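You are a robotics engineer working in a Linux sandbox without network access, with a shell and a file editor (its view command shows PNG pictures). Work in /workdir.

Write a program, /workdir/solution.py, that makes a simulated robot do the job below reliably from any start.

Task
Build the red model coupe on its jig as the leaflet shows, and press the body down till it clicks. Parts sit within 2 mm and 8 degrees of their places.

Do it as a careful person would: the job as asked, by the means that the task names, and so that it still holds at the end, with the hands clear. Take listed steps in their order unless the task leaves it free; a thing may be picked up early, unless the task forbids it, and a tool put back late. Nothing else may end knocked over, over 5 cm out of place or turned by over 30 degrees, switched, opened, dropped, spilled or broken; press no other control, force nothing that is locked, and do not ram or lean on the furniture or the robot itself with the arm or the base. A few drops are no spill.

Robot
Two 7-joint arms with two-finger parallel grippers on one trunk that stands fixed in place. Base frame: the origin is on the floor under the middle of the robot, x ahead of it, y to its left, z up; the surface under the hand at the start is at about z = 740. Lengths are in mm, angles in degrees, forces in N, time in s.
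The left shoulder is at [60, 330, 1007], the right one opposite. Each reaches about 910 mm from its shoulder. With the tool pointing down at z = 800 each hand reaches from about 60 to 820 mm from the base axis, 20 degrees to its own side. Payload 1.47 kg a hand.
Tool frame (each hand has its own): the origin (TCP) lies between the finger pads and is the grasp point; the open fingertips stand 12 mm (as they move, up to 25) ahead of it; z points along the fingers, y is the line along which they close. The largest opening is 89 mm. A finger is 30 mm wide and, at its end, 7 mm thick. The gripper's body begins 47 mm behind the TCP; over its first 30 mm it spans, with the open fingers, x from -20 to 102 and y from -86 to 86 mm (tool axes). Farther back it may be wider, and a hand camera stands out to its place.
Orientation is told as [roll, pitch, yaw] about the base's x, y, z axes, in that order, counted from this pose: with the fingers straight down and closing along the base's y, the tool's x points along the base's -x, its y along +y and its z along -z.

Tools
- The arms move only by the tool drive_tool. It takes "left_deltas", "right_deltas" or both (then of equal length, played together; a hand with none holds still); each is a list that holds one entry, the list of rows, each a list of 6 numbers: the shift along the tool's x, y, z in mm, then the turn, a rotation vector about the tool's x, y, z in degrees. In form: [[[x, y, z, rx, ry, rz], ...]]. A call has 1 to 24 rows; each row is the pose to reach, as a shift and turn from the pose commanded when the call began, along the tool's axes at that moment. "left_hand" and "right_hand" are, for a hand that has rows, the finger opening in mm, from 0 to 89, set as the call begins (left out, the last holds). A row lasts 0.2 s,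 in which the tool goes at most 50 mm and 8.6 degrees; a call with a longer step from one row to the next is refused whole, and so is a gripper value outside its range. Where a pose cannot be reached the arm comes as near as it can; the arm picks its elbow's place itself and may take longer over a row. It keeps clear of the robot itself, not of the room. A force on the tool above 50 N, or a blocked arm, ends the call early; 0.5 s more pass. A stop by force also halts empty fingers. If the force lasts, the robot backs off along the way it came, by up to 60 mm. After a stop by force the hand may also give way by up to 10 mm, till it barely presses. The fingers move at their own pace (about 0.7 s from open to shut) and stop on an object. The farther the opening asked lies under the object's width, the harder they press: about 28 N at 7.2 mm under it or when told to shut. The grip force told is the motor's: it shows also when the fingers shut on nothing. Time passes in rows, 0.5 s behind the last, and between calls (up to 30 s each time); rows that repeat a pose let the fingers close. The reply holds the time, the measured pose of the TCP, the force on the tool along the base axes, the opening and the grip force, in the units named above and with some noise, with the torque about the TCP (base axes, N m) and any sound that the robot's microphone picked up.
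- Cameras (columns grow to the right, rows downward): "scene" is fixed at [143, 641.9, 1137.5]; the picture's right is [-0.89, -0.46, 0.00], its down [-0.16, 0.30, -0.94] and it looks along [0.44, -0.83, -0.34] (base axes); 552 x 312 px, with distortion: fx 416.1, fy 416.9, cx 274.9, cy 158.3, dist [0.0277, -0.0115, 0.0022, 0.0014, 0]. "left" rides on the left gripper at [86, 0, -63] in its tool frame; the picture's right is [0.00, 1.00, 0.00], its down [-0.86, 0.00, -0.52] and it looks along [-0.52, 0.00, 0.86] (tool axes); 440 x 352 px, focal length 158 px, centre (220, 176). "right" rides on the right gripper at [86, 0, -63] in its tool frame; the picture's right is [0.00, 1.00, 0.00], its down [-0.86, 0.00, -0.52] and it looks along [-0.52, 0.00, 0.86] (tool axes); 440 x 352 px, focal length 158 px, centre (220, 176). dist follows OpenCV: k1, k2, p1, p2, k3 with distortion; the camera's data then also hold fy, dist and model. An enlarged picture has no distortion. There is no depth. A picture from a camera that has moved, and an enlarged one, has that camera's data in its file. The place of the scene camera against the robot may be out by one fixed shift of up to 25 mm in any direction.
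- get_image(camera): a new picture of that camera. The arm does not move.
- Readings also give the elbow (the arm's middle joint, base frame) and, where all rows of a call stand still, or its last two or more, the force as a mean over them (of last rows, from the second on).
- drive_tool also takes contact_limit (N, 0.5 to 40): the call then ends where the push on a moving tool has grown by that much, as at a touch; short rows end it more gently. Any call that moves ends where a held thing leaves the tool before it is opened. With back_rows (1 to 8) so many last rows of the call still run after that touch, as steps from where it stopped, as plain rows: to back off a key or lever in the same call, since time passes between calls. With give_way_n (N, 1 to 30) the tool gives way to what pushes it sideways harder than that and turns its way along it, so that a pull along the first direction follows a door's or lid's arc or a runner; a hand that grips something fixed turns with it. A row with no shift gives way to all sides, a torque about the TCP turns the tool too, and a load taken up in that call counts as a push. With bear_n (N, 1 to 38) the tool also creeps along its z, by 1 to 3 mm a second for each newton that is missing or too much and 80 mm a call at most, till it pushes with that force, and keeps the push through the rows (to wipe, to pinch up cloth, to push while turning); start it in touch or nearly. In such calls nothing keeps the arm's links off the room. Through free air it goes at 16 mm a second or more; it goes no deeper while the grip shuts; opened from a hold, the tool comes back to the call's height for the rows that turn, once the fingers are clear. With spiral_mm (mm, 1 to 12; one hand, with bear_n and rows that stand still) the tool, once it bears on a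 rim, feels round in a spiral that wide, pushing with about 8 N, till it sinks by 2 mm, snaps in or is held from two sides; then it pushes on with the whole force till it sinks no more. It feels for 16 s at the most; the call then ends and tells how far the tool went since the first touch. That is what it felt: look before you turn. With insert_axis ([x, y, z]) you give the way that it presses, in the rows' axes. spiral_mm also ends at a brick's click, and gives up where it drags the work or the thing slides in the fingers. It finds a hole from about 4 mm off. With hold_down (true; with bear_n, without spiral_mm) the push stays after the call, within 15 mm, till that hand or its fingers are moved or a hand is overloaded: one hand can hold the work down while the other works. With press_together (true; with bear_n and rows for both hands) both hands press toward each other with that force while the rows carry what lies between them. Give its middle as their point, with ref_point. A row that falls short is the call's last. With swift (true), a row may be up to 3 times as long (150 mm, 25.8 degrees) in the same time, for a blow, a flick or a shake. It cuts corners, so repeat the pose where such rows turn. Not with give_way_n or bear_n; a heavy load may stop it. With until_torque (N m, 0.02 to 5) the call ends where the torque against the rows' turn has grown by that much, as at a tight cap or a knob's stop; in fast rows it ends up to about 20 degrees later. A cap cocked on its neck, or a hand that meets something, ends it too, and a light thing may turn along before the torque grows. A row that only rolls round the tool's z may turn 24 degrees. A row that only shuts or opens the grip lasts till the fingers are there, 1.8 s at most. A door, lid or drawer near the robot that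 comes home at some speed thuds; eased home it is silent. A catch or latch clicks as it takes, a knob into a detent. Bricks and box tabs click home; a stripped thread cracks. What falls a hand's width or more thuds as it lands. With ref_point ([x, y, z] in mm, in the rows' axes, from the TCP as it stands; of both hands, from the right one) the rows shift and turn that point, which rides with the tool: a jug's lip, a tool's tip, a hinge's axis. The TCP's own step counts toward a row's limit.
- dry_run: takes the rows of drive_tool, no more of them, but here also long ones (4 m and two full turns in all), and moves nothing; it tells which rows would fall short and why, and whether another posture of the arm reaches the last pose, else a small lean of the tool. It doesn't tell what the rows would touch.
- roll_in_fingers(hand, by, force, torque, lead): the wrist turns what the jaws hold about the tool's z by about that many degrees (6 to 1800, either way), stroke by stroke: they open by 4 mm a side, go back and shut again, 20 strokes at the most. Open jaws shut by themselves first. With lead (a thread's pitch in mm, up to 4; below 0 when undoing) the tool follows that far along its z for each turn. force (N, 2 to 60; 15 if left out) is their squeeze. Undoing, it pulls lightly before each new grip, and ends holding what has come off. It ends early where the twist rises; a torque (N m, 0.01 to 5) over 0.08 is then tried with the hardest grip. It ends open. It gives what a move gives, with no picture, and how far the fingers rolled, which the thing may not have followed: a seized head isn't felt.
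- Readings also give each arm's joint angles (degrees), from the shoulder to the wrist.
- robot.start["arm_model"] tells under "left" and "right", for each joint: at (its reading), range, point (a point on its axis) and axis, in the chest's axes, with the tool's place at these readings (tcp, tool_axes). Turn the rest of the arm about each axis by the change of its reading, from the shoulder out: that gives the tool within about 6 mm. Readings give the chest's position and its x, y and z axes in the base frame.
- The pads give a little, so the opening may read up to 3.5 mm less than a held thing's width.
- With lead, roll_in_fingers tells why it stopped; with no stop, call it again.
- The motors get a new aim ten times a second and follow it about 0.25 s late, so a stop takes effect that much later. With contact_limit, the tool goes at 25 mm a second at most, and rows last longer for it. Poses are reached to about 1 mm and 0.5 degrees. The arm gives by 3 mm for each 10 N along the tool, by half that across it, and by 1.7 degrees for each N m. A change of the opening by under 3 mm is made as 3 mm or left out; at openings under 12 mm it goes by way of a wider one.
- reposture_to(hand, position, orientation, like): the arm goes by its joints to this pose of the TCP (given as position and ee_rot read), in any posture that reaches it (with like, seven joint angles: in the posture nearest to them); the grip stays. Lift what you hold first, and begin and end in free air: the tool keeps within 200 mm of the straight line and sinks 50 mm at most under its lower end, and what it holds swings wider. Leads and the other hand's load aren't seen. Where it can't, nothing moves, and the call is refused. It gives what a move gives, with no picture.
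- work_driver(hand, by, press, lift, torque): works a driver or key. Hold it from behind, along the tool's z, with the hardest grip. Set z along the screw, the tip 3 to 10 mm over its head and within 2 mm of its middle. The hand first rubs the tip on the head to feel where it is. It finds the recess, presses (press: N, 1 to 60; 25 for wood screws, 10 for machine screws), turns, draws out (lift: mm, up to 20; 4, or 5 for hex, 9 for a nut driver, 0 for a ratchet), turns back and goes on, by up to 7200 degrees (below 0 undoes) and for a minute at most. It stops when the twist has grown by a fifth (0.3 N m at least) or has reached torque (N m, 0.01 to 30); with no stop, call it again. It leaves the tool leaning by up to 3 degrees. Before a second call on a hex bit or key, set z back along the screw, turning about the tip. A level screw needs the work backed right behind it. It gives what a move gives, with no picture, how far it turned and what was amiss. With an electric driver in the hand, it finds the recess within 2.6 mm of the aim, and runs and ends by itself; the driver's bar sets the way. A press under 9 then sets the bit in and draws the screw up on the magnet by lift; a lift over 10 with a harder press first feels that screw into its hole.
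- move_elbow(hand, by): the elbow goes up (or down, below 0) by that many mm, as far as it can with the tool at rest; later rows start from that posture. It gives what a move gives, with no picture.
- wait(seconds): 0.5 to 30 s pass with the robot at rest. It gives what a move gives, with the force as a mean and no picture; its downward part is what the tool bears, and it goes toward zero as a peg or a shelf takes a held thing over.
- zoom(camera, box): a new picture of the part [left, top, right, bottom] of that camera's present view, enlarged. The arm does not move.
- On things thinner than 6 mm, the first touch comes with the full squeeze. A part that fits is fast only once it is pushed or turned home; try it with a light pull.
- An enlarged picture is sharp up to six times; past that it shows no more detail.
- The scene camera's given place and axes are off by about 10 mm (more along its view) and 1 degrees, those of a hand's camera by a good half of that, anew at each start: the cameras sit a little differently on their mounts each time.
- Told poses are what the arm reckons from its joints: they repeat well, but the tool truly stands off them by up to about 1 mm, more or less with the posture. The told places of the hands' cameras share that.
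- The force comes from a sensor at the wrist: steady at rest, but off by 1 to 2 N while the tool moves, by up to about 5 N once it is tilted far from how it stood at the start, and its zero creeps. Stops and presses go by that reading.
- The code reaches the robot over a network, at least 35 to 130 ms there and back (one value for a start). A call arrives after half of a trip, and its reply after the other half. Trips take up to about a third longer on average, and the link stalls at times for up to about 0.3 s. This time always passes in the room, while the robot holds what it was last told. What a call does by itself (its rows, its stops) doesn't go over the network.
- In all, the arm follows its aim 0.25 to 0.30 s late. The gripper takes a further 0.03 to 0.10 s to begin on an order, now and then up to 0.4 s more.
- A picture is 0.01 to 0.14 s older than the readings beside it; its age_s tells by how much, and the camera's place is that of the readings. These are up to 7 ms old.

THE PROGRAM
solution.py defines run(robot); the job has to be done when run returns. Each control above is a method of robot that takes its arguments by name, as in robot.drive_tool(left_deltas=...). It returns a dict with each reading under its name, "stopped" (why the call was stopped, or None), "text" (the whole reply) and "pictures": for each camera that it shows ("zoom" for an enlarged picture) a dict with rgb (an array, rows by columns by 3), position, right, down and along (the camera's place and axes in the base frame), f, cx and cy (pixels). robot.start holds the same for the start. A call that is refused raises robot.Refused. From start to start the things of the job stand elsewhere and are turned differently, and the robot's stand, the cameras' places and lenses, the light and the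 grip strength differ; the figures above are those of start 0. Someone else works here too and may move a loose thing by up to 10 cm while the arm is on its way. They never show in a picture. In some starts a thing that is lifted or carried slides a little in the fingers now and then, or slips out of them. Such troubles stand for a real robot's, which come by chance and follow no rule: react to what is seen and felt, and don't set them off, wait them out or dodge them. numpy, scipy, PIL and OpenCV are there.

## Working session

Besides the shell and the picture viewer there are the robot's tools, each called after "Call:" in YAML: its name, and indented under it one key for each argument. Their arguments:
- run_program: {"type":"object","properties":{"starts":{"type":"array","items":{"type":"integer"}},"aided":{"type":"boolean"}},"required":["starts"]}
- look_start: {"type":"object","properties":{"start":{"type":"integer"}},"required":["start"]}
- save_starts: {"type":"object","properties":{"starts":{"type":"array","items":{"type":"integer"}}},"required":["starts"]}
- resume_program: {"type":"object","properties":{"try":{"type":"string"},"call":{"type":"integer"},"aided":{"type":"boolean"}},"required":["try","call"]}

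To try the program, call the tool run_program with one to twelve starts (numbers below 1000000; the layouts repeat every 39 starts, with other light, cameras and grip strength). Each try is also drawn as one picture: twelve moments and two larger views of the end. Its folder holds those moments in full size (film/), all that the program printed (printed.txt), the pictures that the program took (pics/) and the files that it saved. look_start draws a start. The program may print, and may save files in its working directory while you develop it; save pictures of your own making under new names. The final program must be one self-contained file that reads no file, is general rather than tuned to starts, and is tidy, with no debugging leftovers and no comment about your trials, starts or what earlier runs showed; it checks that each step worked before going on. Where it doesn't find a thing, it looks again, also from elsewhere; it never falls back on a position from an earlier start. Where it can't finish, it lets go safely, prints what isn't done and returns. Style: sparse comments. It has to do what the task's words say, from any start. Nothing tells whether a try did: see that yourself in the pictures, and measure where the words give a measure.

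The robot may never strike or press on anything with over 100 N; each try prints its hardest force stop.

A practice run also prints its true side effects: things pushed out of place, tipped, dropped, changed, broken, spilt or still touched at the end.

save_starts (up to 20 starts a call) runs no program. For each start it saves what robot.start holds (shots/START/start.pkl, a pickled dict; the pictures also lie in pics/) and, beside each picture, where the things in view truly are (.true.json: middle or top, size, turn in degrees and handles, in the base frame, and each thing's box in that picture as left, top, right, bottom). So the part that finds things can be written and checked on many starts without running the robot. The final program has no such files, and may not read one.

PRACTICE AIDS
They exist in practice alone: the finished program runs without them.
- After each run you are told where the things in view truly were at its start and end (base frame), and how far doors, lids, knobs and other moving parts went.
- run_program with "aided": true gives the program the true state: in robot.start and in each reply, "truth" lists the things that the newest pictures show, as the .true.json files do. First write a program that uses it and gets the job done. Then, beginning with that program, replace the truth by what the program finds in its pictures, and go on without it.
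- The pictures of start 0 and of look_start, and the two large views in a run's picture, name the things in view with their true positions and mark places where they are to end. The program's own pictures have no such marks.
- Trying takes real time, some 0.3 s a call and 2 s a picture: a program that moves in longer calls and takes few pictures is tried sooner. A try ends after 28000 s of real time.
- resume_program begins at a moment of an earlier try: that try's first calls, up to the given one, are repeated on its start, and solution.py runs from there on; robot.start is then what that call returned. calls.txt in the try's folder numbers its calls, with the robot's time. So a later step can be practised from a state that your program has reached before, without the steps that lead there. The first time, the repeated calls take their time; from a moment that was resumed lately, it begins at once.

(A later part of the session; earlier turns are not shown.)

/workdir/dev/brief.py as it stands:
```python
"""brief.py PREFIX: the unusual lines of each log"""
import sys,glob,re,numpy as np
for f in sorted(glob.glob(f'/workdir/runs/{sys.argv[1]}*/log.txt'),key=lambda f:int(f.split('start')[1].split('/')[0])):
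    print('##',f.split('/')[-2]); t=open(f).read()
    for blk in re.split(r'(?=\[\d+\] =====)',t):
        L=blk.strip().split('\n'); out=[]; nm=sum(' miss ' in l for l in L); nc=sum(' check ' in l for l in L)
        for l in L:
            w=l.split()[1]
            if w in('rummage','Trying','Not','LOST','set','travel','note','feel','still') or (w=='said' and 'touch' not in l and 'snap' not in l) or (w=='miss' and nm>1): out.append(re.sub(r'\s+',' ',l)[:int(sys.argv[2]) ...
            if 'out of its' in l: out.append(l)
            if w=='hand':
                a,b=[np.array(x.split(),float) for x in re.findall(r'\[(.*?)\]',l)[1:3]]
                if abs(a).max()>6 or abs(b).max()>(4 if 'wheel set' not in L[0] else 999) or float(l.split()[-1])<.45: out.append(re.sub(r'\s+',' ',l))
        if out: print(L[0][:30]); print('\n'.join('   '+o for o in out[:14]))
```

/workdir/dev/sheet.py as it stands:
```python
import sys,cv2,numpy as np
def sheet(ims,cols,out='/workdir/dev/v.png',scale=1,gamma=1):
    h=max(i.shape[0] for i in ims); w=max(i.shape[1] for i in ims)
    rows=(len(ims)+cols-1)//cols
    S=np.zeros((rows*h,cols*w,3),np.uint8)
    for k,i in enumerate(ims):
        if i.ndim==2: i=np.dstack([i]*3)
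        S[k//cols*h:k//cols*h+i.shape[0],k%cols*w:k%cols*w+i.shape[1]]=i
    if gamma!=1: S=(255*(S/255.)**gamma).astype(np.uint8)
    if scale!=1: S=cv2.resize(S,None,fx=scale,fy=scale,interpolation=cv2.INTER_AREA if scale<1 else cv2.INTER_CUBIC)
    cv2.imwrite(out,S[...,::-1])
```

```bash
cd /workdir && cat src/b_shapes.py; cat dev/t37.py; cat dev/notes.py; cat dev/ed.py
```

```text
from a_geom import *  #DEV

# ---------------------------------------------------------------- the kit's shapes (x forward, y left, z up)

SIDES = (1, -1)
TABLE_HEIGHT = 740.0
MAT_Z, TABLE_Z = -17.8, -27.8  # from the top of the floor pan
BOARD_BOUNDS = np.array([[-294.1, -99.9], [295.9, 180.1]])
LEAFLET_HALF_WIDTH, LEAFLET_SLOPE = 212.0, 0.544


def beyond_board(points):
    """How far points, in the jig's frame, lie outside the board along its x and y."""
    return np.maximum(BOARD_BOUNDS[0] - points[..., :2], points[..., :2] - BOARD_BOUNDS[1])


def peg(x, y, z, height=5.7, radius=1.5):
    return lathe("z", (x, y, z), [(-0.3, radius), (0.61 * height, radius), (height, 0.3 * radius)], 12)


def across(section, y0, y1):
    """A section in x and z, drawn out along y."""
    return [(x, y, z) for x, z in section for y in (y0, y1)]


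def loop(half):
    return np.vstack([half, np.multiply(half, [1, -1, 1])[::-1]])


def pan_shape():
    solids = [both_sides([(x, y, z) for x, y in ((-90, 27), (84.8, 27), (92.4, 20)) for z in (-1.6, 0)]),
              box(-32, 38, -34.75, 34.75, -1.9, 0), box(-32, 38, -39.4, 39.4, -3.15, -1.9),
              box(-33.2, -31.3, -12, 12, -0.5, 3.2), box(37.3, 39.2, -12, 12, -0.5, 3.2), peg(75, 0, 0, 8.6, 2.1)]
    solids += [peg(x, y, 0, 7, 1.7) for x, y in ((-82, 10), (-82, -4), (-66, 7), (-40, 0))]
    jaw = np.array([(1.75, -0.5), (1.75, 6.3), (3.95, 8.9), (4.9, 8.9), (4.9, -0.5)])
    for side in SIDES:
        for x in (-51, 56):
            solids += [across(jaw * [way, 1] + [x, 0], 23.1 * side, 26.9 * side) for way in SIDES]
            solids.append(box(x - 2, x + 2, 23.1 * side, 26.9 * side, -0.5, 2.65))
        for x in (-19, 21):
            solids.append([(x + dx, y * side, z) for dx in (-6, 6) for y, z in ((32.9, -0.5), (32.9, 5), (34.7, 1.6), (34.7, -0.5))])
    return Shape([(solid, "black") for solid in solids] + [(box(-87, 87, -22, 22, MAT_Z, -1), None)])


def axle_shape():
    tyre = np.array([(28.5, 11.75), (29.9, 13), (37.1, 13), (38.5, 11.75)])
    solids = [(lathe("y", (0, 0, 0), tyre * [side, 1], 32), "black") for side in SIDES]
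    solids.append((lathe("y", (0, 0, 0), [(-30, 1.5), (30, 1.5)], 12), "steel"))
    return Shape(solids, [(lathe("y", (0, 0, 0), [(38.5 * side, 8.85)]), (0, side, 0)) for side in SIDES])


def engine_shape():
    solids = [(box(-18, 18, -17.8, 17.8, 8.2, 14.9), "steel"), (box(6.2, 18.25, -11.8, 11.8, 0, 8.3), "steel"),
              (box(-18.4, -1.2, -11.8, 11.8, 0, 8.3), "steel"), (lathe("x", (0, 0, 11.1), [(17, 3.2), (19.6, 3.2)], 16), "black")]
    for side in SIDES:
        solids.append((box(-14.4, 15, 17 * side, 20.15 * side, 9.3, 14.1), "red"))
        solids += [(peg(x, 10 * side, 14.9, 5.15, 1.4), "steel") for x in (-8.65, 9.4)]
    return Shape(solids, step=1.0)


def plenum_shape():
    ribs = [(box(-12.05, 12.05, y - 0.44, y + 0.44, 8, 9.1), "red") for y in (-2.4, 0, 2.4)]
    return Shape([(box(-15.05, 15.05, -5.55, 5.55, 0, 9), "steel")] + ribs, step=0.8)


def silencer_shape():
    pipes = [(lathe("x", (0, y, 4.85), [(-5, 1.5), (-7.45, 1.5)], 12), "steel") for y in (-17.5, -8.05, 8.05, 17.5)]
    straps = [([(-5.6, y * side, 12), (5.6, y * side, 12)], UP) for y in (12.7, 13.45) for side in SIDES]
    return Shape([(box(-5.6, 5.6, -21.05, 21.05, 0, 11.95), "bronze")] + pipes, straps, step=0.8)


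def spare_shape():
    tyre = lathe("z", (0, 0, 0), [(0, 10.1), (1, 11), (7.2, 11), (8, 10.2)], 32)
    return Shape([(tyre, "black"), (lathe("z", (0, 0, 0), [(7, 7.05), (8.1, 7.05)]), "yellow")], step=0.8)


def tub_shape():
    wall = [(-33.95, 0), (-33.95, 19.95), (33.95, 9.8), (33.95, 0)]
    solids = [box(-33.95, 33.95, -32.25, 32.25, 0, 1.8), box(-33.95, -31.9, -32.25, 32.25, 0, 19.9),
              box(18.15, 33.95, -32.25, 32.25, 0, 9.75), box(-32.5, 19, -3.3, 3.3, 0.5, 6.25), peg(25.5, 13.9, 9.75), peg(25.5, -21.3, 9.75)]
    solids += [across(wall, 30.6 * side, 32.25 * side) for side in SIDES]
    pockets = [(loop([(-20.2, 10.05, 1.9), (4.1, 10.05, 1.9)]) + [0, 16 * side, 0], UP) for side in SIDES]
    return Shape([(solid, "red") for solid in solids], pockets)


def seat_shape():
    base = both_sides([(x * end, y, z) for x, y in ((11.1, 9.67), (11.7, 9.07)) for end in SIDES for z in (0, 3.25)])
    cushion = both_sides([(x, y, z) for x, y in ((-9, 9.1), (10.05, 9.1), (11.5, 7.65)) for z in (3, 4.5)])
    bolster = np.vstack([box(-7, 9.8, 6.6, 9.4, 4.4, 4.4), box(-7, 8.35, 7.9, 8.5, 5.8, 5.8)])
    lean = shift(-10.43, 0, 3.45) @ turn(y=-16.9)
    back = both_sides([(x, y, z) for y, z in ((9.2, -0.5), (9.2, 16.8), (7.8, 18.2)) for x in (0, 2.95)])
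    head = both_sides([(x, y, z) for y, z in ((6.4, 18), (6.4, 26.8), (4.75, 28.45)) for x in (0.75, 3.5)])
    flank = np.vstack([box(2.85, 2.85, 7.2, 9.2, 0, 17), box(5.3, 5.3, 7.95, 8.55, 0, 13.5)])
    solids = [base, cushion, apply(lean, back), apply(lean, head)]
    solids += [solid * [1, side, 1] for solid in (bolster, apply(lean, flank)) for side in SIDES]
    return Shape([(solid, "tan") for solid in solids], step=0.8)


def dashboard_shape():
    cowl = across([(-7.05, 8.7), (1.05, 8.7)], 8.25, 23.5) + across([(-7.5, 12.25), (-1.2, 12.25)], 8.7, 23.2)
    wheel = apply(shift(-10.7, 16, 7.7) @ turn(y=4.7), lathe("x", (0, 0, 0), [(-0.3, 7.15), (0.3, 7.15)]))
    vents = [(loop([(-6.05, 2.17, 3.75), (-6.05, 2.17, 6.2)]) + [0, y, 0], (-1, 0, 0)) for y in (-23.7, -5.7, -0.2, 5.3)]
    return Shape([(box(-6.02, 6.02, -29, 29, 0, 8.8), "red"), (cowl, "red"), (wheel, "any")], vents, step=1.0)


def wing_shape():
    solids = [across([(-7.9, 10.7), (-7.9, 9.2), (7.3, 8.25), (7.3, 7.45), (0, 9.8)], -33.2, 33.2)]
    for side in SIDES:
        solids += [box(-8.8, 7.8, 33.1 * side, 34.08 * side, 4.1, 12.7), box(-5.73, 5.73, 11.65 * side, 20.3 * side, 0, 8.2)]
    return Shape([(solid, "black") for solid in solids], step=1.0)


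def body_shape():
    # x; half width at the sill; half width and height at the waist and at the shoulder; height of the deck
    stations = [(-92.4, 32.2, 35.3, 15, 32.2, 26.1, 27.8), (-79.1, 34.9, 40.2, 16.8, 37.3, 29.3, 30),
                (-44, 39.5, 41.2, 16.5, 38.4, 30.1, 33), (-19.9, 38.5, 40.2, 15, 37.1, 29, 29),
                (10.9, 37.5, 38.8, 12, 35, 26, 27), (36.5, 37.8, 39.3, 16, 33.1, 27.3, 27.3),
                (57.9, 37.8, 39.6, 22.3, 33, 24, 24), (83.7, 31.2, 33.1, 9.7, 31.8, 17, 17), (94.5, 18.8, 21.5, 7, 21.5, 9.7, 11.1)]
    ribs = [both_sides([(x, sill, 0), (x, waist, low), (x, shoulder, high), (x, 8, deck)])
            for x, sill, waist, low, shoulder, high, deck in stations]
    solids = [np.vstack(pair) for pair in zip(ribs, ribs[1:])]
    solids.append(both_sides([(-40, 29.1, 29.9), (-17.4, 25.3, 39.2), (12.6, 23.8, 39.1), (35, 27.5, 28.1), (-20, 35, 27),
                              (15, 34, 25), (-40, 30, 25), (37, 29, 22), (-15, 8, 40.6), (11, 8, 40.6)]))
    outlines = [(loop([(-35, 22.95, 34.25), (-19.25, 22.5, 40.35)]), (-0.35, 0, 1)),
                (loop([(15.3, 22.95, 38.7), (35, 27.85, 28.05)]), (0.55, 0, 1)),
                (loop([(38.75, 19.75, 27.4), (61.1, 16.65, 23.4), (79.2, 11.2, 17.05)]), (0.2, 0, 1))]
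    window = np.array([(-18.9, 36.6, 28.5), (-18.9, 26.6, 39.15), (10.95, 25.9, 38.55), (14.75, 26.8, 37.5), (14.85, 34.95, 25.75)])
    for side in SIDES:
        solids += [box(-85.85, -74.3, 11.65 * side, 20.35 * side, 27, 31), peg(-78, 16 * side, 31, 6)]
        outlines.append((window * [1, side, 1], (0, side, 0.8)))
    return Shape([(solid, "red") for solid in solids], outlines, step=2.0)


def board_shape():
    (x0, y0), (x1, y1) = BOARD_BOUNDS
    rails = [(box(x - 2, x + 2, -72, 8, MAT_Z - 1, MAT_Z + 3.3), "any") for x in (-245.6, -222.5, -170.6, -147.5)]
    return Shape([(box(x0, x1, y0, y1, TABLE_Z, MAT_Z), "any")] + rails, step=2.5)


PAN, BOARD = pan_shape(), board_shape()
MAT = Shape([(box(*(BOARD_BOUNDS + [[2.5], [-2.5]]).T.ravel(), MAT_Z - 0.1, MAT_Z), "any")], step=6.0)
LEAFLET = Shape([(across([(0, 0), (270 * LEAFLET_SLOPE, 270), (160, 0)], -LEAFLET_HALF_WIDTH, LEAFLET_HALF_WIDTH), "any")], step=3.0)
LEAFLET_FOOT = Shape([(across([(0, 0.5), (2.5, 5), (3, 0)], -210.5, 210.5), "steel")]
                     + [(across([(0, 0.5), (33, 60), (33, 59)], 204.5 * side, 210.5 * side), "steel") for side in SIDES], step=2.0)

# ---------------------------------------------------------------- the gripper's shape (tool axes)

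CAMERA = shift(86, 0, -63) @ turn(y=-31.08) @ turn(z=90)
WIDEST = 89.0


def plate(half, round_off, y0, y1, z0, z1):
    corner = [(half - round_off * (1 - np.cos(a)), z1 - round_off * (1 - np.sin(a))) for a in np.radians([0, 30, 60, 90])]
    return across([(x * side, z) for x, z in corner + [(half, z0)] for side in SIDES], y0, y1)


FINGER = Shape([(plate(16.2, 3, 1.9, 6.8, -28, -0.3), "black"), (plate(14.9, 2.4, 0, 2, -28, -0.9), "black"),
                (plate(7.7, 5, 6.6, 14, -28, -7.4), "black"), (box(-16.3, 16.3, -0.05, 6.9, -39, -27), None),
                (box(-7.8, 7.8, 6, 14.1, -39, -27), None), (box(-16, 16, 3, 19, -60, -38), None),
                (box(-16, 16, -15, 50, -120, -58), None)], step=1.0)
PALM = np.array([(-21, 24, 0, 86, -95, -46), (-42, 42, 0, 55, -280, -80), (-62, -30, 0, 25, -135, -85),
                 (20, 90, 0, 8, -135, -75), (70, 112, 0, 17, -100, -50)], float)


def tip_reach(opening):
    """How far the fingertips stand ahead of the TCP; the fingers swing on links."""
    return np.sqrt(55.0 ** 2 - (opening / 2 - 9.0) ** 2) - 30.05


def finger_poses(tool, opening):
    return [tool @ turn(z=way) @ shift(0, opening / 2, tip_reach(opening)) for way in (0, 180)]


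def hand_boxes(narrow, wide):
    """The room that the hand takes between two openings, as ranges of x, |y| and z; the fingers come first."""
    tip, inner, outer = max(tip_reach(narrow), tip_reach(wide)), narrow / 2, wide / 2
    return np.vstack([[(-16.2, 16.2, inner, outer + 6.8, -50, tip - 2), (-14.3, 14.3, inner, outer + 6.8, -50, tip),
                       (-7.7, 7.7, inner, outer + 14, -50, tip - 7.4), (-16, 16, inner, outer + 28, -50, tip - 38)], PALM])


def hand_corners(narrow, wide):
    return both_sides(np.vstack([box(*ranges) for ranges in hand_boxes(narrow, wide)]))


def room_around(tools, boxes, cloud):
    """For each pose of the tool, the distance from the boxes to the nearest point of the cloud."""
    room = np.full(len(tools), 99.0)
    for first in range(0, len(tools) * (len(cloud) > 0), 32):
        some = tools[first:first + 32]
        x, y, z = (np.float32(some[:, :3, i] @ cloud.T - (some[:, :3, i] * some[:, :3, 3]).sum(1)[:, None]) for i in range(3))
        y = abs(y)
        for x0, x1, y0, y1, z0, z1 in boxes.tolist():
            squares = (x - x.clip(x0, x1)) ** 2 + (y - y.clip(y0, y1)) ** 2 + (z - z.clip(z0, z1)) ** 2
            room[first:first + 32] = np.minimum(room[first:first + 32], np.sqrt(squares.min(1)))
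    return room
from notes import *
import time
for call in 333,103,202:
    b,part=state('031_start29',call,'plenum'); t=b.table; plan=Plan(t,b.arms,part,b.goal(STEPS[3]) if call>300 else part.kind.lying(np.eye(4),b.free_spot(part)))
    P=t.parts
    for o in [None]+[o for o in P if o is not part and not o.step and norm(o.middle-part.middle)<110]:
        t.parts=[p for p in P if p is not o]; t0=time.process_time(); print(call,o and o.kind.name); next(plan.picks(),None); print('  t',round(time.process_time()-t0))
"""notes.py RUN [what[,what]] [kind] [from-to]: overlays of noted fits"""
from replay import *
from i_bench import *
K={k.name:k for k,*_ in STEPS}
def views_of(run,n):
    V=[]
    for d in n['views']:
        P=d['pose']; v=View(dict(rgb=pic(run,d['call']),f=d['focal'],cx=d['centre'][0]+.5,cy=d['centre'][1]+.5,position=P[:3,3],right=P[:3,0],down=P[:3,1],along=P[:3,2]))
        v.tool,v.opening,v.call=d['tool'],d['opening'],d['call']
        v.blockers=[(FINGER,p) for p in finger_poses(v.tool,v.opening)]+[(s,shift(z=-1.)@p) for s,p in [(PAN,n['jig']),(BOARD,n['jig'])]+[(K[k].shape,p) for k,p,_ in n['others']]]
        V.append(v)
    return V
def select(run,what='',kind='',span='0-99999'):
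    a,b=map(int,span.split('-'))
    return [n for n in record(run)['notes'] if (what in('','-') or n['what'] in what.split(',')) and (kind in('','-') or any(n['kind'].startswith(k) for k in kind.split(','))) and a<=n['call']<=b]
if __name__=='__main__':
    import os
    ims=[]
    for run in sys.argv[1].split(','):
      for n in select(run,*sys.argv[2:]):
        for v in views_of(run,n)[:int(os.environ.get('NV',9))]:
            im=overlay(v,[] if os.environ.get('RAW') else [(K[n['kind']].shape,n['pose'])]+([(K[n['base']].shape if n.get('base') else PAN,n['seen'])] if 'seen' in n else []),text=f"{run} {v.call} {n['what']} {n['kind']}",s=float(os.environ.get('S',440/v.size[0])))
            ims.append(im)
    print(len(ims)); sheet(ims[:24],int(os.environ.get('C',4)))
def state(run,call,kind=''):
    import k_build
    n=min(select(run,'examine',kind),key=lambda n:abs(n['call']-call)); b=k_build.Builder(Replay(run)); t=b.table; t.jig,t.leaflet=n['jig'],n['leaflet']
    for k,p,s in n['others']:
        t.parts.append(Part(K[k],p)); t.parts[-1].step=None if s is None else STEPS[s]
    part=Part(K[n['kind']],n['pose']); t.parts.append(part); return b,part
def sub(f,a,b,n=1):
    p=f if f.startswith('/') else '/workdir/src/'+f; s=open(p).read()
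    assert s.count(a)>=1,('missing',f,a[:70])
    assert n!=1 or s.count(a)==1,('many',f,a[:70])
    open(p,'w').write(s.replace(a,b))
def between(f,a,b,new):
    p='/workdir/src/'+f; s=open(p).read(); i=s.index(a); j=s.index(b,i) if b else len(s)
    open(p,'w').write(s[:i]+new+s[j:])
```

```bash
cd /workdir && cat src/c_fit.py; cat dev/crop.py; ls; ls -d runs/* 2>/dev/null | tail -8
```

```text
from b_shapes import *  #DEV

# ---------------------------------------------------------------- fitting shapes to pictures


def sample(image, pixels):
    pixels = np.asarray(pixels, np.float32)
    flat = pixels.reshape(len(pixels), -1, 2)
    values = cv2.remap(image, flat, None, cv2.INTER_LINEAR, borderMode=cv2.BORDER_REPLICATE)
    return values.reshape(pixels.shape[:-1] + image.shape[2:])


def to_bytes(shares):
    return np.uint8(255 * shares + 0.5)


def disc(width):
    return cv2.getStructuringElement(cv2.MORPH_ELLIPSE, (width, width))


def greenish(tone):
    red, green, blue = cv2.split(tone)
    return (green - (red + blue) / 2 > 0.11) & (green > red + 0.08) & (green > blue - 0.08)


class View:
    """A picture, its camera's pose, and the (shape, pose) pairs known to stand in the way."""

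    def __init__(self, picture):
        self.rgb = np.ascontiguousarray(picture["rgb"], np.uint8)
        self.focal = picture["f"]
        self.centre = np.array([picture["cx"], picture["cy"]]) - 0.5
        self.size = np.array(self.rgb.shape[1::-1])
        self.pose = self.given = shift(*picture["position"])
        self.given[:3, :3] = Rotation.from_matrix(np.c_[picture["right"], picture["down"], picture["along"]]).as_matrix()
        self.tone = np.log(cv2.GaussianBlur(self.rgb.astype(np.float32), (0, 0), 0.8) + 20)
        self.blockers = []
        self.source = None  # the view that this one was redrawn from
        self.paints = None
        self.credit = np.ones((1, 1), np.float32)  # low where edges are the background's own

    @cached_property
    def plain(self):
        """The tones with the bright lines wiped off the green mat."""
        depth = apply(inv(self.pose), self.on_level(self.size / 2, TABLE_HEIGHT))[2]
        opened = cv2.morphologyEx(self.tone, cv2.MORPH_OPEN, disc(2 * int(1.2 * self.focal / max(depth, 100) + 1.8) + 1))
        return np.where(greenish(opened)[..., None], opened, self.tone)

    @property
    def eye(self):
        return self.pose[:3, 3]

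    def pixels(self, camera_points):
        return self.centre + self.focal * camera_points[..., :2] / np.maximum(camera_points[..., 2:], 1)

    def project(self, points):
        return self.pixels(apply(inv(self.pose), points))

    def rays(self, pixels):
        flat = (np.asarray(pixels, float) - self.centre) / self.focal
        return flat @ self.pose[:3, :2].T + self.pose[:3, 2]

    def on_level(self, pixels, z):
        rays = self.rays(pixels)
        return self.eye + rays * (z - self.eye[2]) / np.minimum(rays[..., 2:], -1e-3)

    def silhouette(self, solids, pose, grow=0):
        mask = np.zeros(self.rgb.shape[:2], np.uint8)
        for corners in solids:
            pixels = np.clip(self.project(apply(pose, corners)), -1e4, 1e4)
            cv2.fillConvexPoly(mask, cv2.convexHull(pixels.round().astype(np.int32)), 1)
        return cv2.dilate(mask, disc(2 * grow + 1)) > 0

    def shows(self, points, border=4):
        pixels = self.project(points)
        seen = ((pixels > border) & (pixels < self.size - 1 - border)).all(1)
        if self.source:
            seen &= self.source.shows(points, 1)
        for shape, pose in self.blockers:
            if seen.any():
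                local = inv(pose)
                ends, eye = apply(local, points[seen]), apply(local, self.eye)
                if norm(np.cross(unit(ends - eye), shape.middle - eye), axis=1).min() < shape.radius:
                    seen[seen] = ~shape.hides(ends, eye)
        return seen


class Edges:
    """The edges that a shape shows from a pose, each paired with the likeliest edge of the picture near it."""

    def __init__(self, shape, view, pose, reach, most=400):
        index = shape.edges_seen(apply(inv(pose), view.eye), most)
        self.expected = len(index)
        self.index = index[view.shows(apply(pose, shape.points[index]))]
        self.points = shape.points[self.index]
        self.view = view
        in_camera = inv(view.pose) @ pose
        pixels = view.pixels(apply(in_camera, self.points))
        along = view.pixels(apply(in_camera, self.points + shape.tangents[self.index])) - pixels
        self.scale = view.focal / max(apply(in_camera, shape.middle)[2], 40)
        self.length = np.minimum(norm(along, axis=1) / self.scale, 1)
        along = unit(along)
        self.across = along[:, ::-1] * [1, -1]
        self.length *= self._loneliness(pixels.astype(np.float32))
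        self.offset, self.strength = self._search(view.plain if reach > 1 else view.tone, pixels, along, max(int(reach * self.scale), 2) + 1)
        self.found = pixels + self.across * self.offset[:, None]

    def _loneliness(self, pixels):
        """Edges too close together to be told apart count for less."""
        x, y = (column[:, None] - column for column in pixels.T)
        near = x * x + y * y < 10
        in_line = abs(x * self.across[:, :1] + y * self.across[:, 1:]) < 0.7
        return ((near & in_line).sum(1) / near.sum(1)) ** 1.5

    def _search(self, tone, pixels, along, steps):
        if not len(pixels):
            return np.zeros(0), np.zeros(0)
        offsets = np.arange(-steps - 1, steps + 2)
        line = pixels[:, None] + self.across[:, None] * offsets[:, None]
        strip = sample(tone, line[:, :, None] + along[:, None, None] * np.array([-2.0, 0, 2.0])[:, None])
        mean = strip.mean(2)
        rise = norm(mean[:, 2:] - mean[:, :-2], axis=2) / 2
        sideways = norm(strip[:, 1:-1, 2] - strip[:, 1:-1, 0], axis=2) / 4
        clean = np.maximum(rise - 1.5 * sideways - 0.006, 0)[:, 1:-1]
        before, here, after = rise[:, :-2], rise[:, 1:-1], rise[:, 2:]
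        strength = clean / (clean + 0.04) * ((here >= before) & (here > after)) * sample(self.view.credit, line[:, 2:-2])
        best = (strength * np.exp(-(offsets[2:-2] / steps) ** 2)).argmax(1)
        at = np.arange(len(best)), best
        fine = (after[at] - before[at]) / np.maximum(2 * (2 * here[at] - before[at] - after[at]), 1e-6)
        return offsets[2:-2][best] + np.clip(fine, -0.5, 0.5), strength[at]

    def misses(self, pose):
        return ((self.view.project(apply(pose, self.points)) - self.found) * self.across).sum(1)

    def weights(self, misses, spread):
        return self.length * self.strength / (1 + (misses / spread) ** 2) ** 2


def adjust(layout, slack, reaches, start=None, most=400):
    """Finds the numbers for which layout(numbers), a list of (shape, view, pose), best covers the pictures' edges.

    slack is how far each number is thought to lie from zero; reaches are the search widths of the rounds."""
    slack = np.asarray(slack, float)
    numbers = np.zeros(len(slack)) if start is None else np.array(start, float)
    for reach in reaches:
        items = layout(numbers)
        varied = [layout(numbers + step) for step in 0.01 * np.eye(len(slack))]
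        terms = []
        for i, (shape, view, pose) in enumerate(items):
            edges = Edges(shape, view, pose, reach, most)
            misses = edges.misses(pose)
            slopes = np.array([edges.misses(other[i][2]) - misses for other in varied]).T / 0.01
            terms.append((edges, misses, slopes))
        change = np.zeros(len(slack))
        for share in (0.9, 0.6, 0.4, 0.3):
            matrix, vector = np.diag(slack ** -2.0), -numbers / slack ** 2
            for edges, misses, slopes in terms:
                spread = max(share * reach * edges.scale, 1.0)
                weighted = slopes.T * edges.weights(misses + slopes @ change, spread) / (1 + 0.3 * spread ** 2)
                matrix, vector = matrix + weighted @ slopes, vector - weighted @ misses
            change = np.linalg.solve(matrix, vector)
        numbers = numbers + change
    return numbers


def refine(shape, views, pose, reaches=(3, 2, 1.2, 0.7, 0.5), slack=(5, 5, 5, 10, 10, 10), most=400, axes=np.eye(4)):
    """The pose nearby that fits best; the slack is along and about the given axes, set in the shape's middle."""
    pivot = axes.copy()
    pivot[:3, 3] = apply(pose, shape.middle)
    rest = inv(pivot) @ pose

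    def layout(step):
        moved = pivot @ twist(step) @ rest
        return [(shape, view, moved) for view in views]
    return pivot @ twist(adjust(layout, slack, reaches, most=most)) @ rest


def edge_tally(shape, views, pose):
    """How much of the shape's visible outline lies on edges of the pictures, and how much there is of it."""
    got = due = 0.0
    for view in views:
        edges = Edges(shape, view, pose, 0.6, 900)
        got += edges.weights(edges.offset, max(0.6 * edges.scale, 2.0)).sum()
        due += max(edges.length.sum(), 0.15 * edges.expected)
    return got, max(due, 1)


def edge_support(shape, views, pose):
    return np.divide(*edge_tally(shape, views, pose))


def edge_gain(shape, views, pose):
    """Like the support, but of two poses that fit, the one that explains more edges wins."""
    return np.dot(edge_tally(shape, views, pose), (1, -0.35))


class Evidence:
    """Blurred maps of a picture's edges by direction, laid level around a point: for trying many poses fast."""

    DIRECTIONS = 12

    def __init__(self, view, point, radius, grain):
        self.view, self.grain = view, grain
        self.width = int(2.6 * radius / grain) + 8
        self.corner = point - np.array([1, 1, 0]) * grain * self.width / 2
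        line = np.arange(self.width) * grain
        pixels = view.project(self.corner + np.dstack(np.meshgrid(line, line, 0)))
        blur = 0.4 * grain * view.focal / max(apply(inv(view.pose), point)[2], 40)
        tone = sample(view.plain if blur < 0.6 else cv2.GaussianBlur(view.plain, (0, 0), blur), pixels)
        dx, dy = cv2.Sobel(tone, -1, 1, 0) / 8, cv2.Sobel(tone, -1, 0, 1) / 8
        xx, yy, xy = (dx * dx).sum(2), (dy * dy).sum(2), (dx * dy).sum(2)
        rise = np.maximum(np.sqrt(xx + yy) - 0.012, 0)
        strength, direction = rise / (rise + 0.05) * sample(view.credit, pixels), np.arctan2(2 * xy, xx - yy)
        layers = (cv2.dilate(strength * np.exp(4 * np.cos(direction - 2 * np.pi * k / self.DIRECTIONS) - 4), np.ones((3, 3)))
                  for k in range(self.DIRECTIONS))
        self.edges = np.array([to_bytes(cv2.GaussianBlur(layer, (0, 0), 1.0)) for layer in layers])
        self.edges[:, ((pixels < 0) | (pixels > view.size - 1)).any(2)] = to_bytes(0.15)
        self.paints = None if view.paints is None else np.array([sample(layer, pixels) for layer in view.paints])

    def cells(self, points):
        eye = self.view.eye
        level = eye + (points - eye) * (eye[2] - self.corner[2]) / np.maximum(eye[2] - points[..., 2:], 1)
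        return (level - self.corner)[..., :2] / self.grain

    def _sums(self, maps, layer, points, moves):
        seen = self.view.shows(points, -np.inf)
        cells = self.cells(points[seen]).round().astype(int)
        flat = (layer[seen] * self.width + cells[:, 1]) * self.width + cells[:, 0]
        return maps.take(flat[:, None] + moves, mode="clip").sum(0) / 255, max(seen.sum(), 0.3 * len(seen))

    def tally(self, shape, pose, shifts):
        """For each shift of the pose, the evidence found; and the most there could be."""
        middle = apply(pose, shape.middle)
        moves = (self.cells(middle + shifts) - self.cells(middle)).round().astype(int) @ [1, self.width]
        index = shape.edges_seen(apply(inv(pose), self.view.eye), 130)
        points = apply(pose, shape.points[index])
        along = self.cells(points + shape.tangents[index] @ pose[:3, :3].T) - self.cells(points)
        layer = (np.arctan2(along[:, 0], -along[:, 1]) * self.DIRECTIONS / np.pi).round().astype(int) % self.DIRECTIONS
        got, due = self._sums(self.edges, layer, points, moves)
        if self.paints is None:
            return got, due
        index = shape.skin_seen(apply(inv(pose), self.view.eye), 70)
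        painted, skin = self._sums(self.paints, shape.paint[index], apply(pose, shape.skin[index]), moves)
        return got * (0.3 + 0.7 * painted / max(skin, 1)), due


def lattice(half, step, heights=(0.0,)):
    line = np.arange(-(half // step), half // step + 1) * step
    return np.array(list(itertools.product(line, line, heights)))


def search(shape, views, poses, shifts, grain=0.7, keep=4, lifts=None):
    """The few best of all the poses at all the shifts, best first; lifts(pose) adds a height to each shift."""
    middles = np.array([apply(pose, shape.middle) for pose in poses])
    radius = shape.radius + norm(shifts, axis=1).max() + norm(middles - middles.mean(0), axis=1).max()
    maps = [Evidence(view, middles.mean(0), radius, grain) for view in views]
    found = []
    for pose in poses:
        moves = shifts + np.outer(lifts(pose), UP) if lifts else shifts
        got, due = (sum(column) for column in zip(*(evidence.tally(shape, pose, moves) for evidence in maps)))
        found.append((got.max() / max(due, 1), shift(*moves[got.argmax()]) @ pose))
    return [pose for _, pose in sorted(found, key=lambda pair: -pair[0])[:keep]]


def best_fit(shape, views, poses, shifts, slack, axes=np.eye(4), expected=None):
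    """The expected pose, refined, unless a search finds one that fits the close views clearly better."""
    guesses = [poses[0] if expected is None else expected] + search(shape, views, poses, shifts, max(shape.radius / 130, 0.25), 3)
    fits = [refine(shape, views, pose, (1.0, 0.6, 0.4, 0.3), slack, 300, axes) for pose in guesses]
    got, due = np.array([edge_tally(shape, views, pose) for pose in fits]).T
    got[0] += np.clip(13, 0.03 * due[0], 0.15 * due[0])
    return fits[np.argmax(got / due)]
"""crop.py RUNS what kind [span]: tight crops"""
from notes import *
import os
def crop(v,shape,pose,size=330,raw=False,text=None):
    px=v.project(apply(pose,shape.corners)); c=(px.min(0)+px.max(0))/2; h=np.ptp(px,axis=0).max()/2*1.15; s=size/2/h
    M=np.array([[s,0,size/2-s*c[0]],[0,s,size/2-s*c[1]]])
    im=cv2.warpAffine((255*(v.rgb/255.)**.7).astype('u1'),M,(size,size),flags=cv2.INTER_CUBIC)
    if not raw:
        e=Edges(shape,v,pose,.6,3000); q=v.project(apply(pose,e.points))*s+M[:,2]
        ok=e.weights(e.offset,max(.6*e.scale,2))/np.maximum(e.length,1e-3)>.2
        for p,o in zip(q.round().astype(int),ok): im[p[1]:p[1]+2,p[0]:p[0]+2]=(0,255,255) if o else (255,0,255)
    if text: cv2.putText(im,text,(3,14),0,.45,(0,0,0),3); cv2.putText(im,text,(3,14),0,.45,(255,255,0),1)
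    return im
if __name__=='__main__':
    ims=[]
    for run in sys.argv[1].split(','):
        for n in select(run,*sys.argv[2:]):
            for v in views_of(run,n)[:int(os.environ.get('NV',9))]:
                ims.append(crop(v,K[n['kind']].shape,n['pose'],int(os.environ.get('S',330)),os.environ.get('RAW'),f"{run[-2:]} {v.call} {n['what']}"))
    print(len(ims)); sheet(ims[:int(os.environ.get('N',15))],int(os.environ.get('C',5)))
dev
pics
runs
shots
solution.py
src
start0
runs/030_start24
runs/030_start25
runs/031_start26
runs/031_start27
runs/031_start28
runs/031_start29
runs/031_start30
runs/031_start31
```

```bash
cd /workdir && cat dev/lg dev/replay.py dev/x_rec.py dev/build.py; python3 dev/brief.py 031 150 | head -120
```

```text
#!/bin/bash
f=$(ls -d /workdir/runs/${1}* /workdir/runs/*_start$1 2>/dev/null | grep -E "(^|/)($1|[0-9]+_start$1)$" | tail -1)
awk -v a=$2 -v b=$3 '{n=substr($1,2,length($1)-2)+0; if(n>=a&&n<=b) print}' $f/log.txt | tr -s ' ' | cut -c1-${4:-130}
import sys,pickle,glob,cv2,json,numpy as np
sys.path[:0]=['/workdir/src','/workdir/dev']
np.set_printoptions(suppress=True,linewidth=200,legacy='1.25')
from sheet import sheet
def folder(run):
    run=str(run)
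    return sorted(glob.glob(f'/workdir/runs/{run}' if '_' in run else f'/workdir/runs/*_start{run}'))[-1]
def record(run): return pickle.load(open(folder(run)+'/record.pkl','rb'))
def load(run): return record(run)['calls']
import functools
@functools.cache
def files(run):
    z=sorted(glob.glob(folder(run)+'/pics/*_zoom.png'),key=lambda f:int(f.split('/')[-1].split('_')[0]))
    return dict(zip([i for i,c in enumerate(load(run)) if c[0]=='zoom'],z))
def pic(run,n,k='zoom'): return cv2.imread(files(run)[n] if n else f'{folder(run)}/pics/000_{k}.png')[...,::-1]
class End(BaseException): pass
class Replay:
    replay=True
    class Refused(Exception): pass
    def __init__(s,run,stop=None):
        s.run=run; s.L=load(run)[:stop]; s.n=0; s.start=s.get(0)
    def get(s,n):
        rep=dict(s.L[n][2])
        rep['pictures']={k:dict(p,rgb=pic(s.run,n,k)) for k,p in rep['pictures'].items()}
        return rep
    def __getattr__(s,name):
        def call(**kw):
            if name=='zoom':
                a=s.n+(s.L[s.n][0]!='zoom'); b=a
                while b<len(s.L) and s.L[b][0]=='zoom': b+=1
                if a==b: raise End(s.n,name)
                s.n=min(range(a,b),key=lambda i:abs(np.subtract(s.L[i][1]['box'],kw['box'])).sum()+.5*(i==s.n)); return s.get(s.n)
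            s.n+=1
            while s.n<len(s.L) and s.L[s.n][0]=='zoom': s.n+=1
            if s.n>=len(s.L) or s.L[s.n][0]!=name: raise End(s.n,name)
            if 'refused' in s.L[s.n][2]: raise s.Refused(s.L[s.n][2]['refused'])
            return s.get(s.n)
        return call
def overlay(v,items,gamma=.7,s=1,flip=False,text=None):
    from c_fit import Edges,apply
    im=(255*(v.rgb/255.)**gamma).astype('u1'); im=cv2.resize(im,None,fx=s,fy=s,interpolation=cv2.INTER_CUBIC)
    for sh,T in items:
        e=Edges(sh,v,T,.6,3000); px=(v.project(apply(T,e.points))+.5)*s-.5
        ok=e.weights(e.offset,max(.6*e.scale,2))/np.maximum(e.length,1e-3)>.2
        for q,o in zip(px,ok): im[int(round(q[1])):int(round(q[1]))+1+(s>1.4),int(round(q[0])):int(round(q[0]))+1+(s>1.4)]=(0,255,255) if o else (255,0,255)
    im=np.ascontiguousarray(im[::-1,::-1]) if flip else im
    if text: cv2.putText(im,text,(3,14),0,.5,(0,0,0),3); cv2.putText(im,text,(3,14),0,.5,(255,255,0),1)
    return im
import pickle as _pk, time as _tm
class _Rec:
    def __init__(s,r):
        s.r=r; s.start=r.start; s.Refused=r.Refused; s.L=[]; s.n=0; s.put('start',{},r.start)
    def put(s,name,kw,rep):
        rep=dict(rep); rep['pictures']={k:{a:p[a] for a in ('position','right','down','along','f','cx','cy')} for k,p in rep.get('pictures',{}).items()} if name in('start','zoom','get_image') else {}
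        s.L.append((name,kw,rep))
    def __getattr__(s,name):
        def call(**kw):
            s.n+=1; CALLS[0]=s.n
            try: rep=getattr(s.r,name)(**kw)
            except s.Refused as e:
                s.put(name,kw,dict(refused=str(e))); raise
            s.put(name,kw,rep); return rep
        return call
CALLS=[0]; NOTES=[]; STATE={}
def note(what,views,part,**more):
    b=STATE['bench']; t=b.table
    NOTES.append(dict(what=what,call=CALLS[0],kind=part.kind.name,pose=part.pose.copy(),jig=t.jig,leaflet=t.leaflet,
        others=[(p.kind.name,p.pose.copy(),p.step and STEPS.index(p.step)) for p in t.parts if p is not part],arms=[(a.mount,a.offset.copy(),a.bias_terms) for a in b.arms],
        views=[dict(call=v.call,pose=v.pose,focal=v.focal,centre=v.centre,tool=v.tool,opening=v.opening) for v in views],**more))
_init=Bench.__init__
def _init2(self,robot): _init(self,robot); STATE['bench']=self
Bench.__init__=_init2
_run=run; _print=print
LOG=[]
def print(*a):
    s=' '.join(map(str,(f'[{CALLS[0]}]',)+a)); LOG.append(s)
    if any(w in s for w in ('Not done','is built')): _print(s[:150],flush=True)
def run(robot):
    np.set_printoptions(suppress=True,linewidth=200,legacy='1.25')
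    if type(robot).__name__=='Replay': return _run(robot)
    r=_Rec(robot); t=_tm.process_time()
    try: _run(r)
    finally:
        with open('record.pkl','wb') as f: _pk.dump(dict(calls=r.L,notes=NOTES),f)
        print(f'cpu {_tm.process_time()-t:.0f}')
        with open('log.txt','w') as f: f.write('\n'.join(LOG)+'\n')
"""usage: build.py [--final] [extra.py ...]; joins src/*.py into solution.py. Lines ending in #DEV are dropped in the final build."""
import sys,glob,re
final='--final' in sys.argv
out=''
for f in sorted(glob.glob('/workdir/src/[a-z]_*.py'))+[a for a in sys.argv[1:] if a.endswith('.py')]:
    t=''
    for l in open(f):
        if re.match(r'from [a-z]_\w+ import',l): continue
        if final and l.rstrip().endswith('#DEV'): continue
        t+=l
    out+=t.strip('\n')+'\n\n\n'
open('/workdir/solution.py','w').write(out.rstrip('\n')+'\n')
compile(out,'solution.py','exec')
## 031_start26
[35] ===== wheel set
   [96] note obstacle plenum
   [114] set down 7.1 [451. -4. 739.] 55.0
[156] ===== wheel set
   [167] said ['right hand out of reach, approached as far as the arm can: row 19 (row 19: the arm is stretched; short by 33.0 mm and 2.0 degrees)'] [-0.
   [167] travel fell short [-83.7 -7.8 -81.8 1.4 -1.5 7.1] [-123.3, -77.5, 99.3, 31.4, -101.2, -84.9, 131.0] 576.0 214.0 13.0
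[305] ===== silencer
   [331] hand [-0.4 -0.5 -2.6] [-0. 69.6 0. ] 0.58
   [332] set down 12.9 [436. -4. 739.] 5.0
[676] ===== wing
   [695] hand [ 0. 0.4 -0. ] [-6. 1.3 -0.1] 0.72
## 031_start27
[192] ===== plenum
   [208] set down 14.4 [400. 66. 739.] 20.0
[214] ===== plenum
   [234] set down 7.3 [400. 66. 739.] 50.0
## 031_start28
[197] ===== plenum
   [214] set down 13.4 [400. -4. 739.] 5.0
[220] ===== plenum
   [237] set down 7.4 [400. -4. 739.] 50.0
[387] ===== tub
   [410] feel sank 2.8 [-0.2 -0.5] [-0.7 -0.3 1.9]
[424] ===== seat
   [449] hand [ 0.8 0.6 -1.5] [-1.2 8.8 -0.3] 0.64
   [449] miss 0.0 [ 0.9 -0.3 1.6 -0.8 -8.9 0.3] [ 0.4 -0.6 0.7]
   [473] miss 0.9 [ 0.7 0.9 2.8 -0.1 0. 0.5] [-1.3 0.4 4. ]
   [498] miss 0.8 [ 2.3 0.9 2.4 -0.3 0.7 0.4] [-0.7 0.5 3.4]
   [521] feel sank 3.1 [ 1.1 -2. ] [ 1. -2.4 2. ]
   [526] feel sank 1.9 [-1. 0.6] [0.4 0.6 1.1]
   [529] miss 0.6 [ 2.1 1.2 1. 0. 1.7 -0.5] [-0.4 -0.1 3.1]
## 031_start29
[37] ===== wheel set
   [96] note obstacle plenum
   [103] Trying again: no way was found to take the plenum.
[103] ===== wheel set
   [192] note obstacle plenum
   [208] set down 4.9 [455. -4. 739.] 0.0
   [210] hand [ 2.4 -3.9 -0.7] [15.1 4. -4.3] 0.31
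   [210] set down 5.4 [455. -4. 739.] 11.0
   [212] hand [-1. -1.7 1.4] [-11.9 -2.5 -4.1] 0.35
   [212] set down 5.0 [455. -4. 739.] 0.0
[323] ===== plenum
   [333] Trying again: no way was found to take the plenum.
[333] ===== plenum
   [342] Trying again: no way was found to take the plenum.
[342] ===== plenum
   [351] Trying again: no way was found to take the plenum.
[351] ===== plenum
   [360] Trying again: no way was found to take the plenum.
[360] ===== plenum
   [369] Trying again: no way was found to take the plenum.
[369] ===== plenum
   [377] Trying again: no way was found to take the plenum.
[377] ===== plenum
   [385] Trying again: no way was found to take the plenum.
[385] ===== plenum
   [394] Trying again: no way was found to take the plenum.
[394] ===== plenum
   [404] Trying again: no way was found to take the plenum.
[404] ===== plenum
   [412] Trying again: no way was found to take the plenum.
[412] ===== plenum
   [421] Trying again: no way was found to take the plenum.
[421] ===== plenum
   [431] Trying again: no way was found to take the plenum.
[431] ===== plenum
   [440] Trying again: no way was found to take the plenum.
[440] ===== plenum
   [449] Trying again: no way was found to take the plenum.
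   [449] Not done: the plenum could not be fitted. Still to be fitted: plenum, plenum, silencer, spare wheel, tub, seat, seat, dashboard, body, wing.
## 031_start30
[187] ===== plenum
   [207] set down 13.4 [400. -34. 740.] 5.0
[213] ===== plenum
   [229] set down 7.5 [400. -34. 740.] 55.0
[305] ===== silencer
   [331] hand [-0. -0.2 -0.1] [ 0.1 0.4 -0.3] 0.44
[448] ===== seat
   [474] feel sank 1.8 [-0.2 -0.5] [ 0.2 -0. 0.6]
   [477] hand [ 0.4 -0.5 -1. ] [1.2 8.2 0.3] 0.64
   [477] miss 0.0 [ 0.5 0.6 0.9 1.1 -7.9 -0.4] [-0.1 0.9 1. ]
   [480] hand [-0.8 0.1 1.4] [ 0. -5.8 -0.1] 0.6
   [499] feel sank 2.2 [-0.2 -2.2] [-0.5 -1.8 1.1]
   [501] miss 0.0 [ 1. -0.6 0.2 -0. -2.3 0.1] [-0.2 0.7 0.9]
## 031_start31
[187] ===== plenum
   [200] Trying again: the plenum has moved.
```

```bash
cd /workdir/dev && RAW=1 S=400 C=4 N=12 python3 crop.py 031_start27,031_start28 examine plenum 190-240
```

```text
12
```

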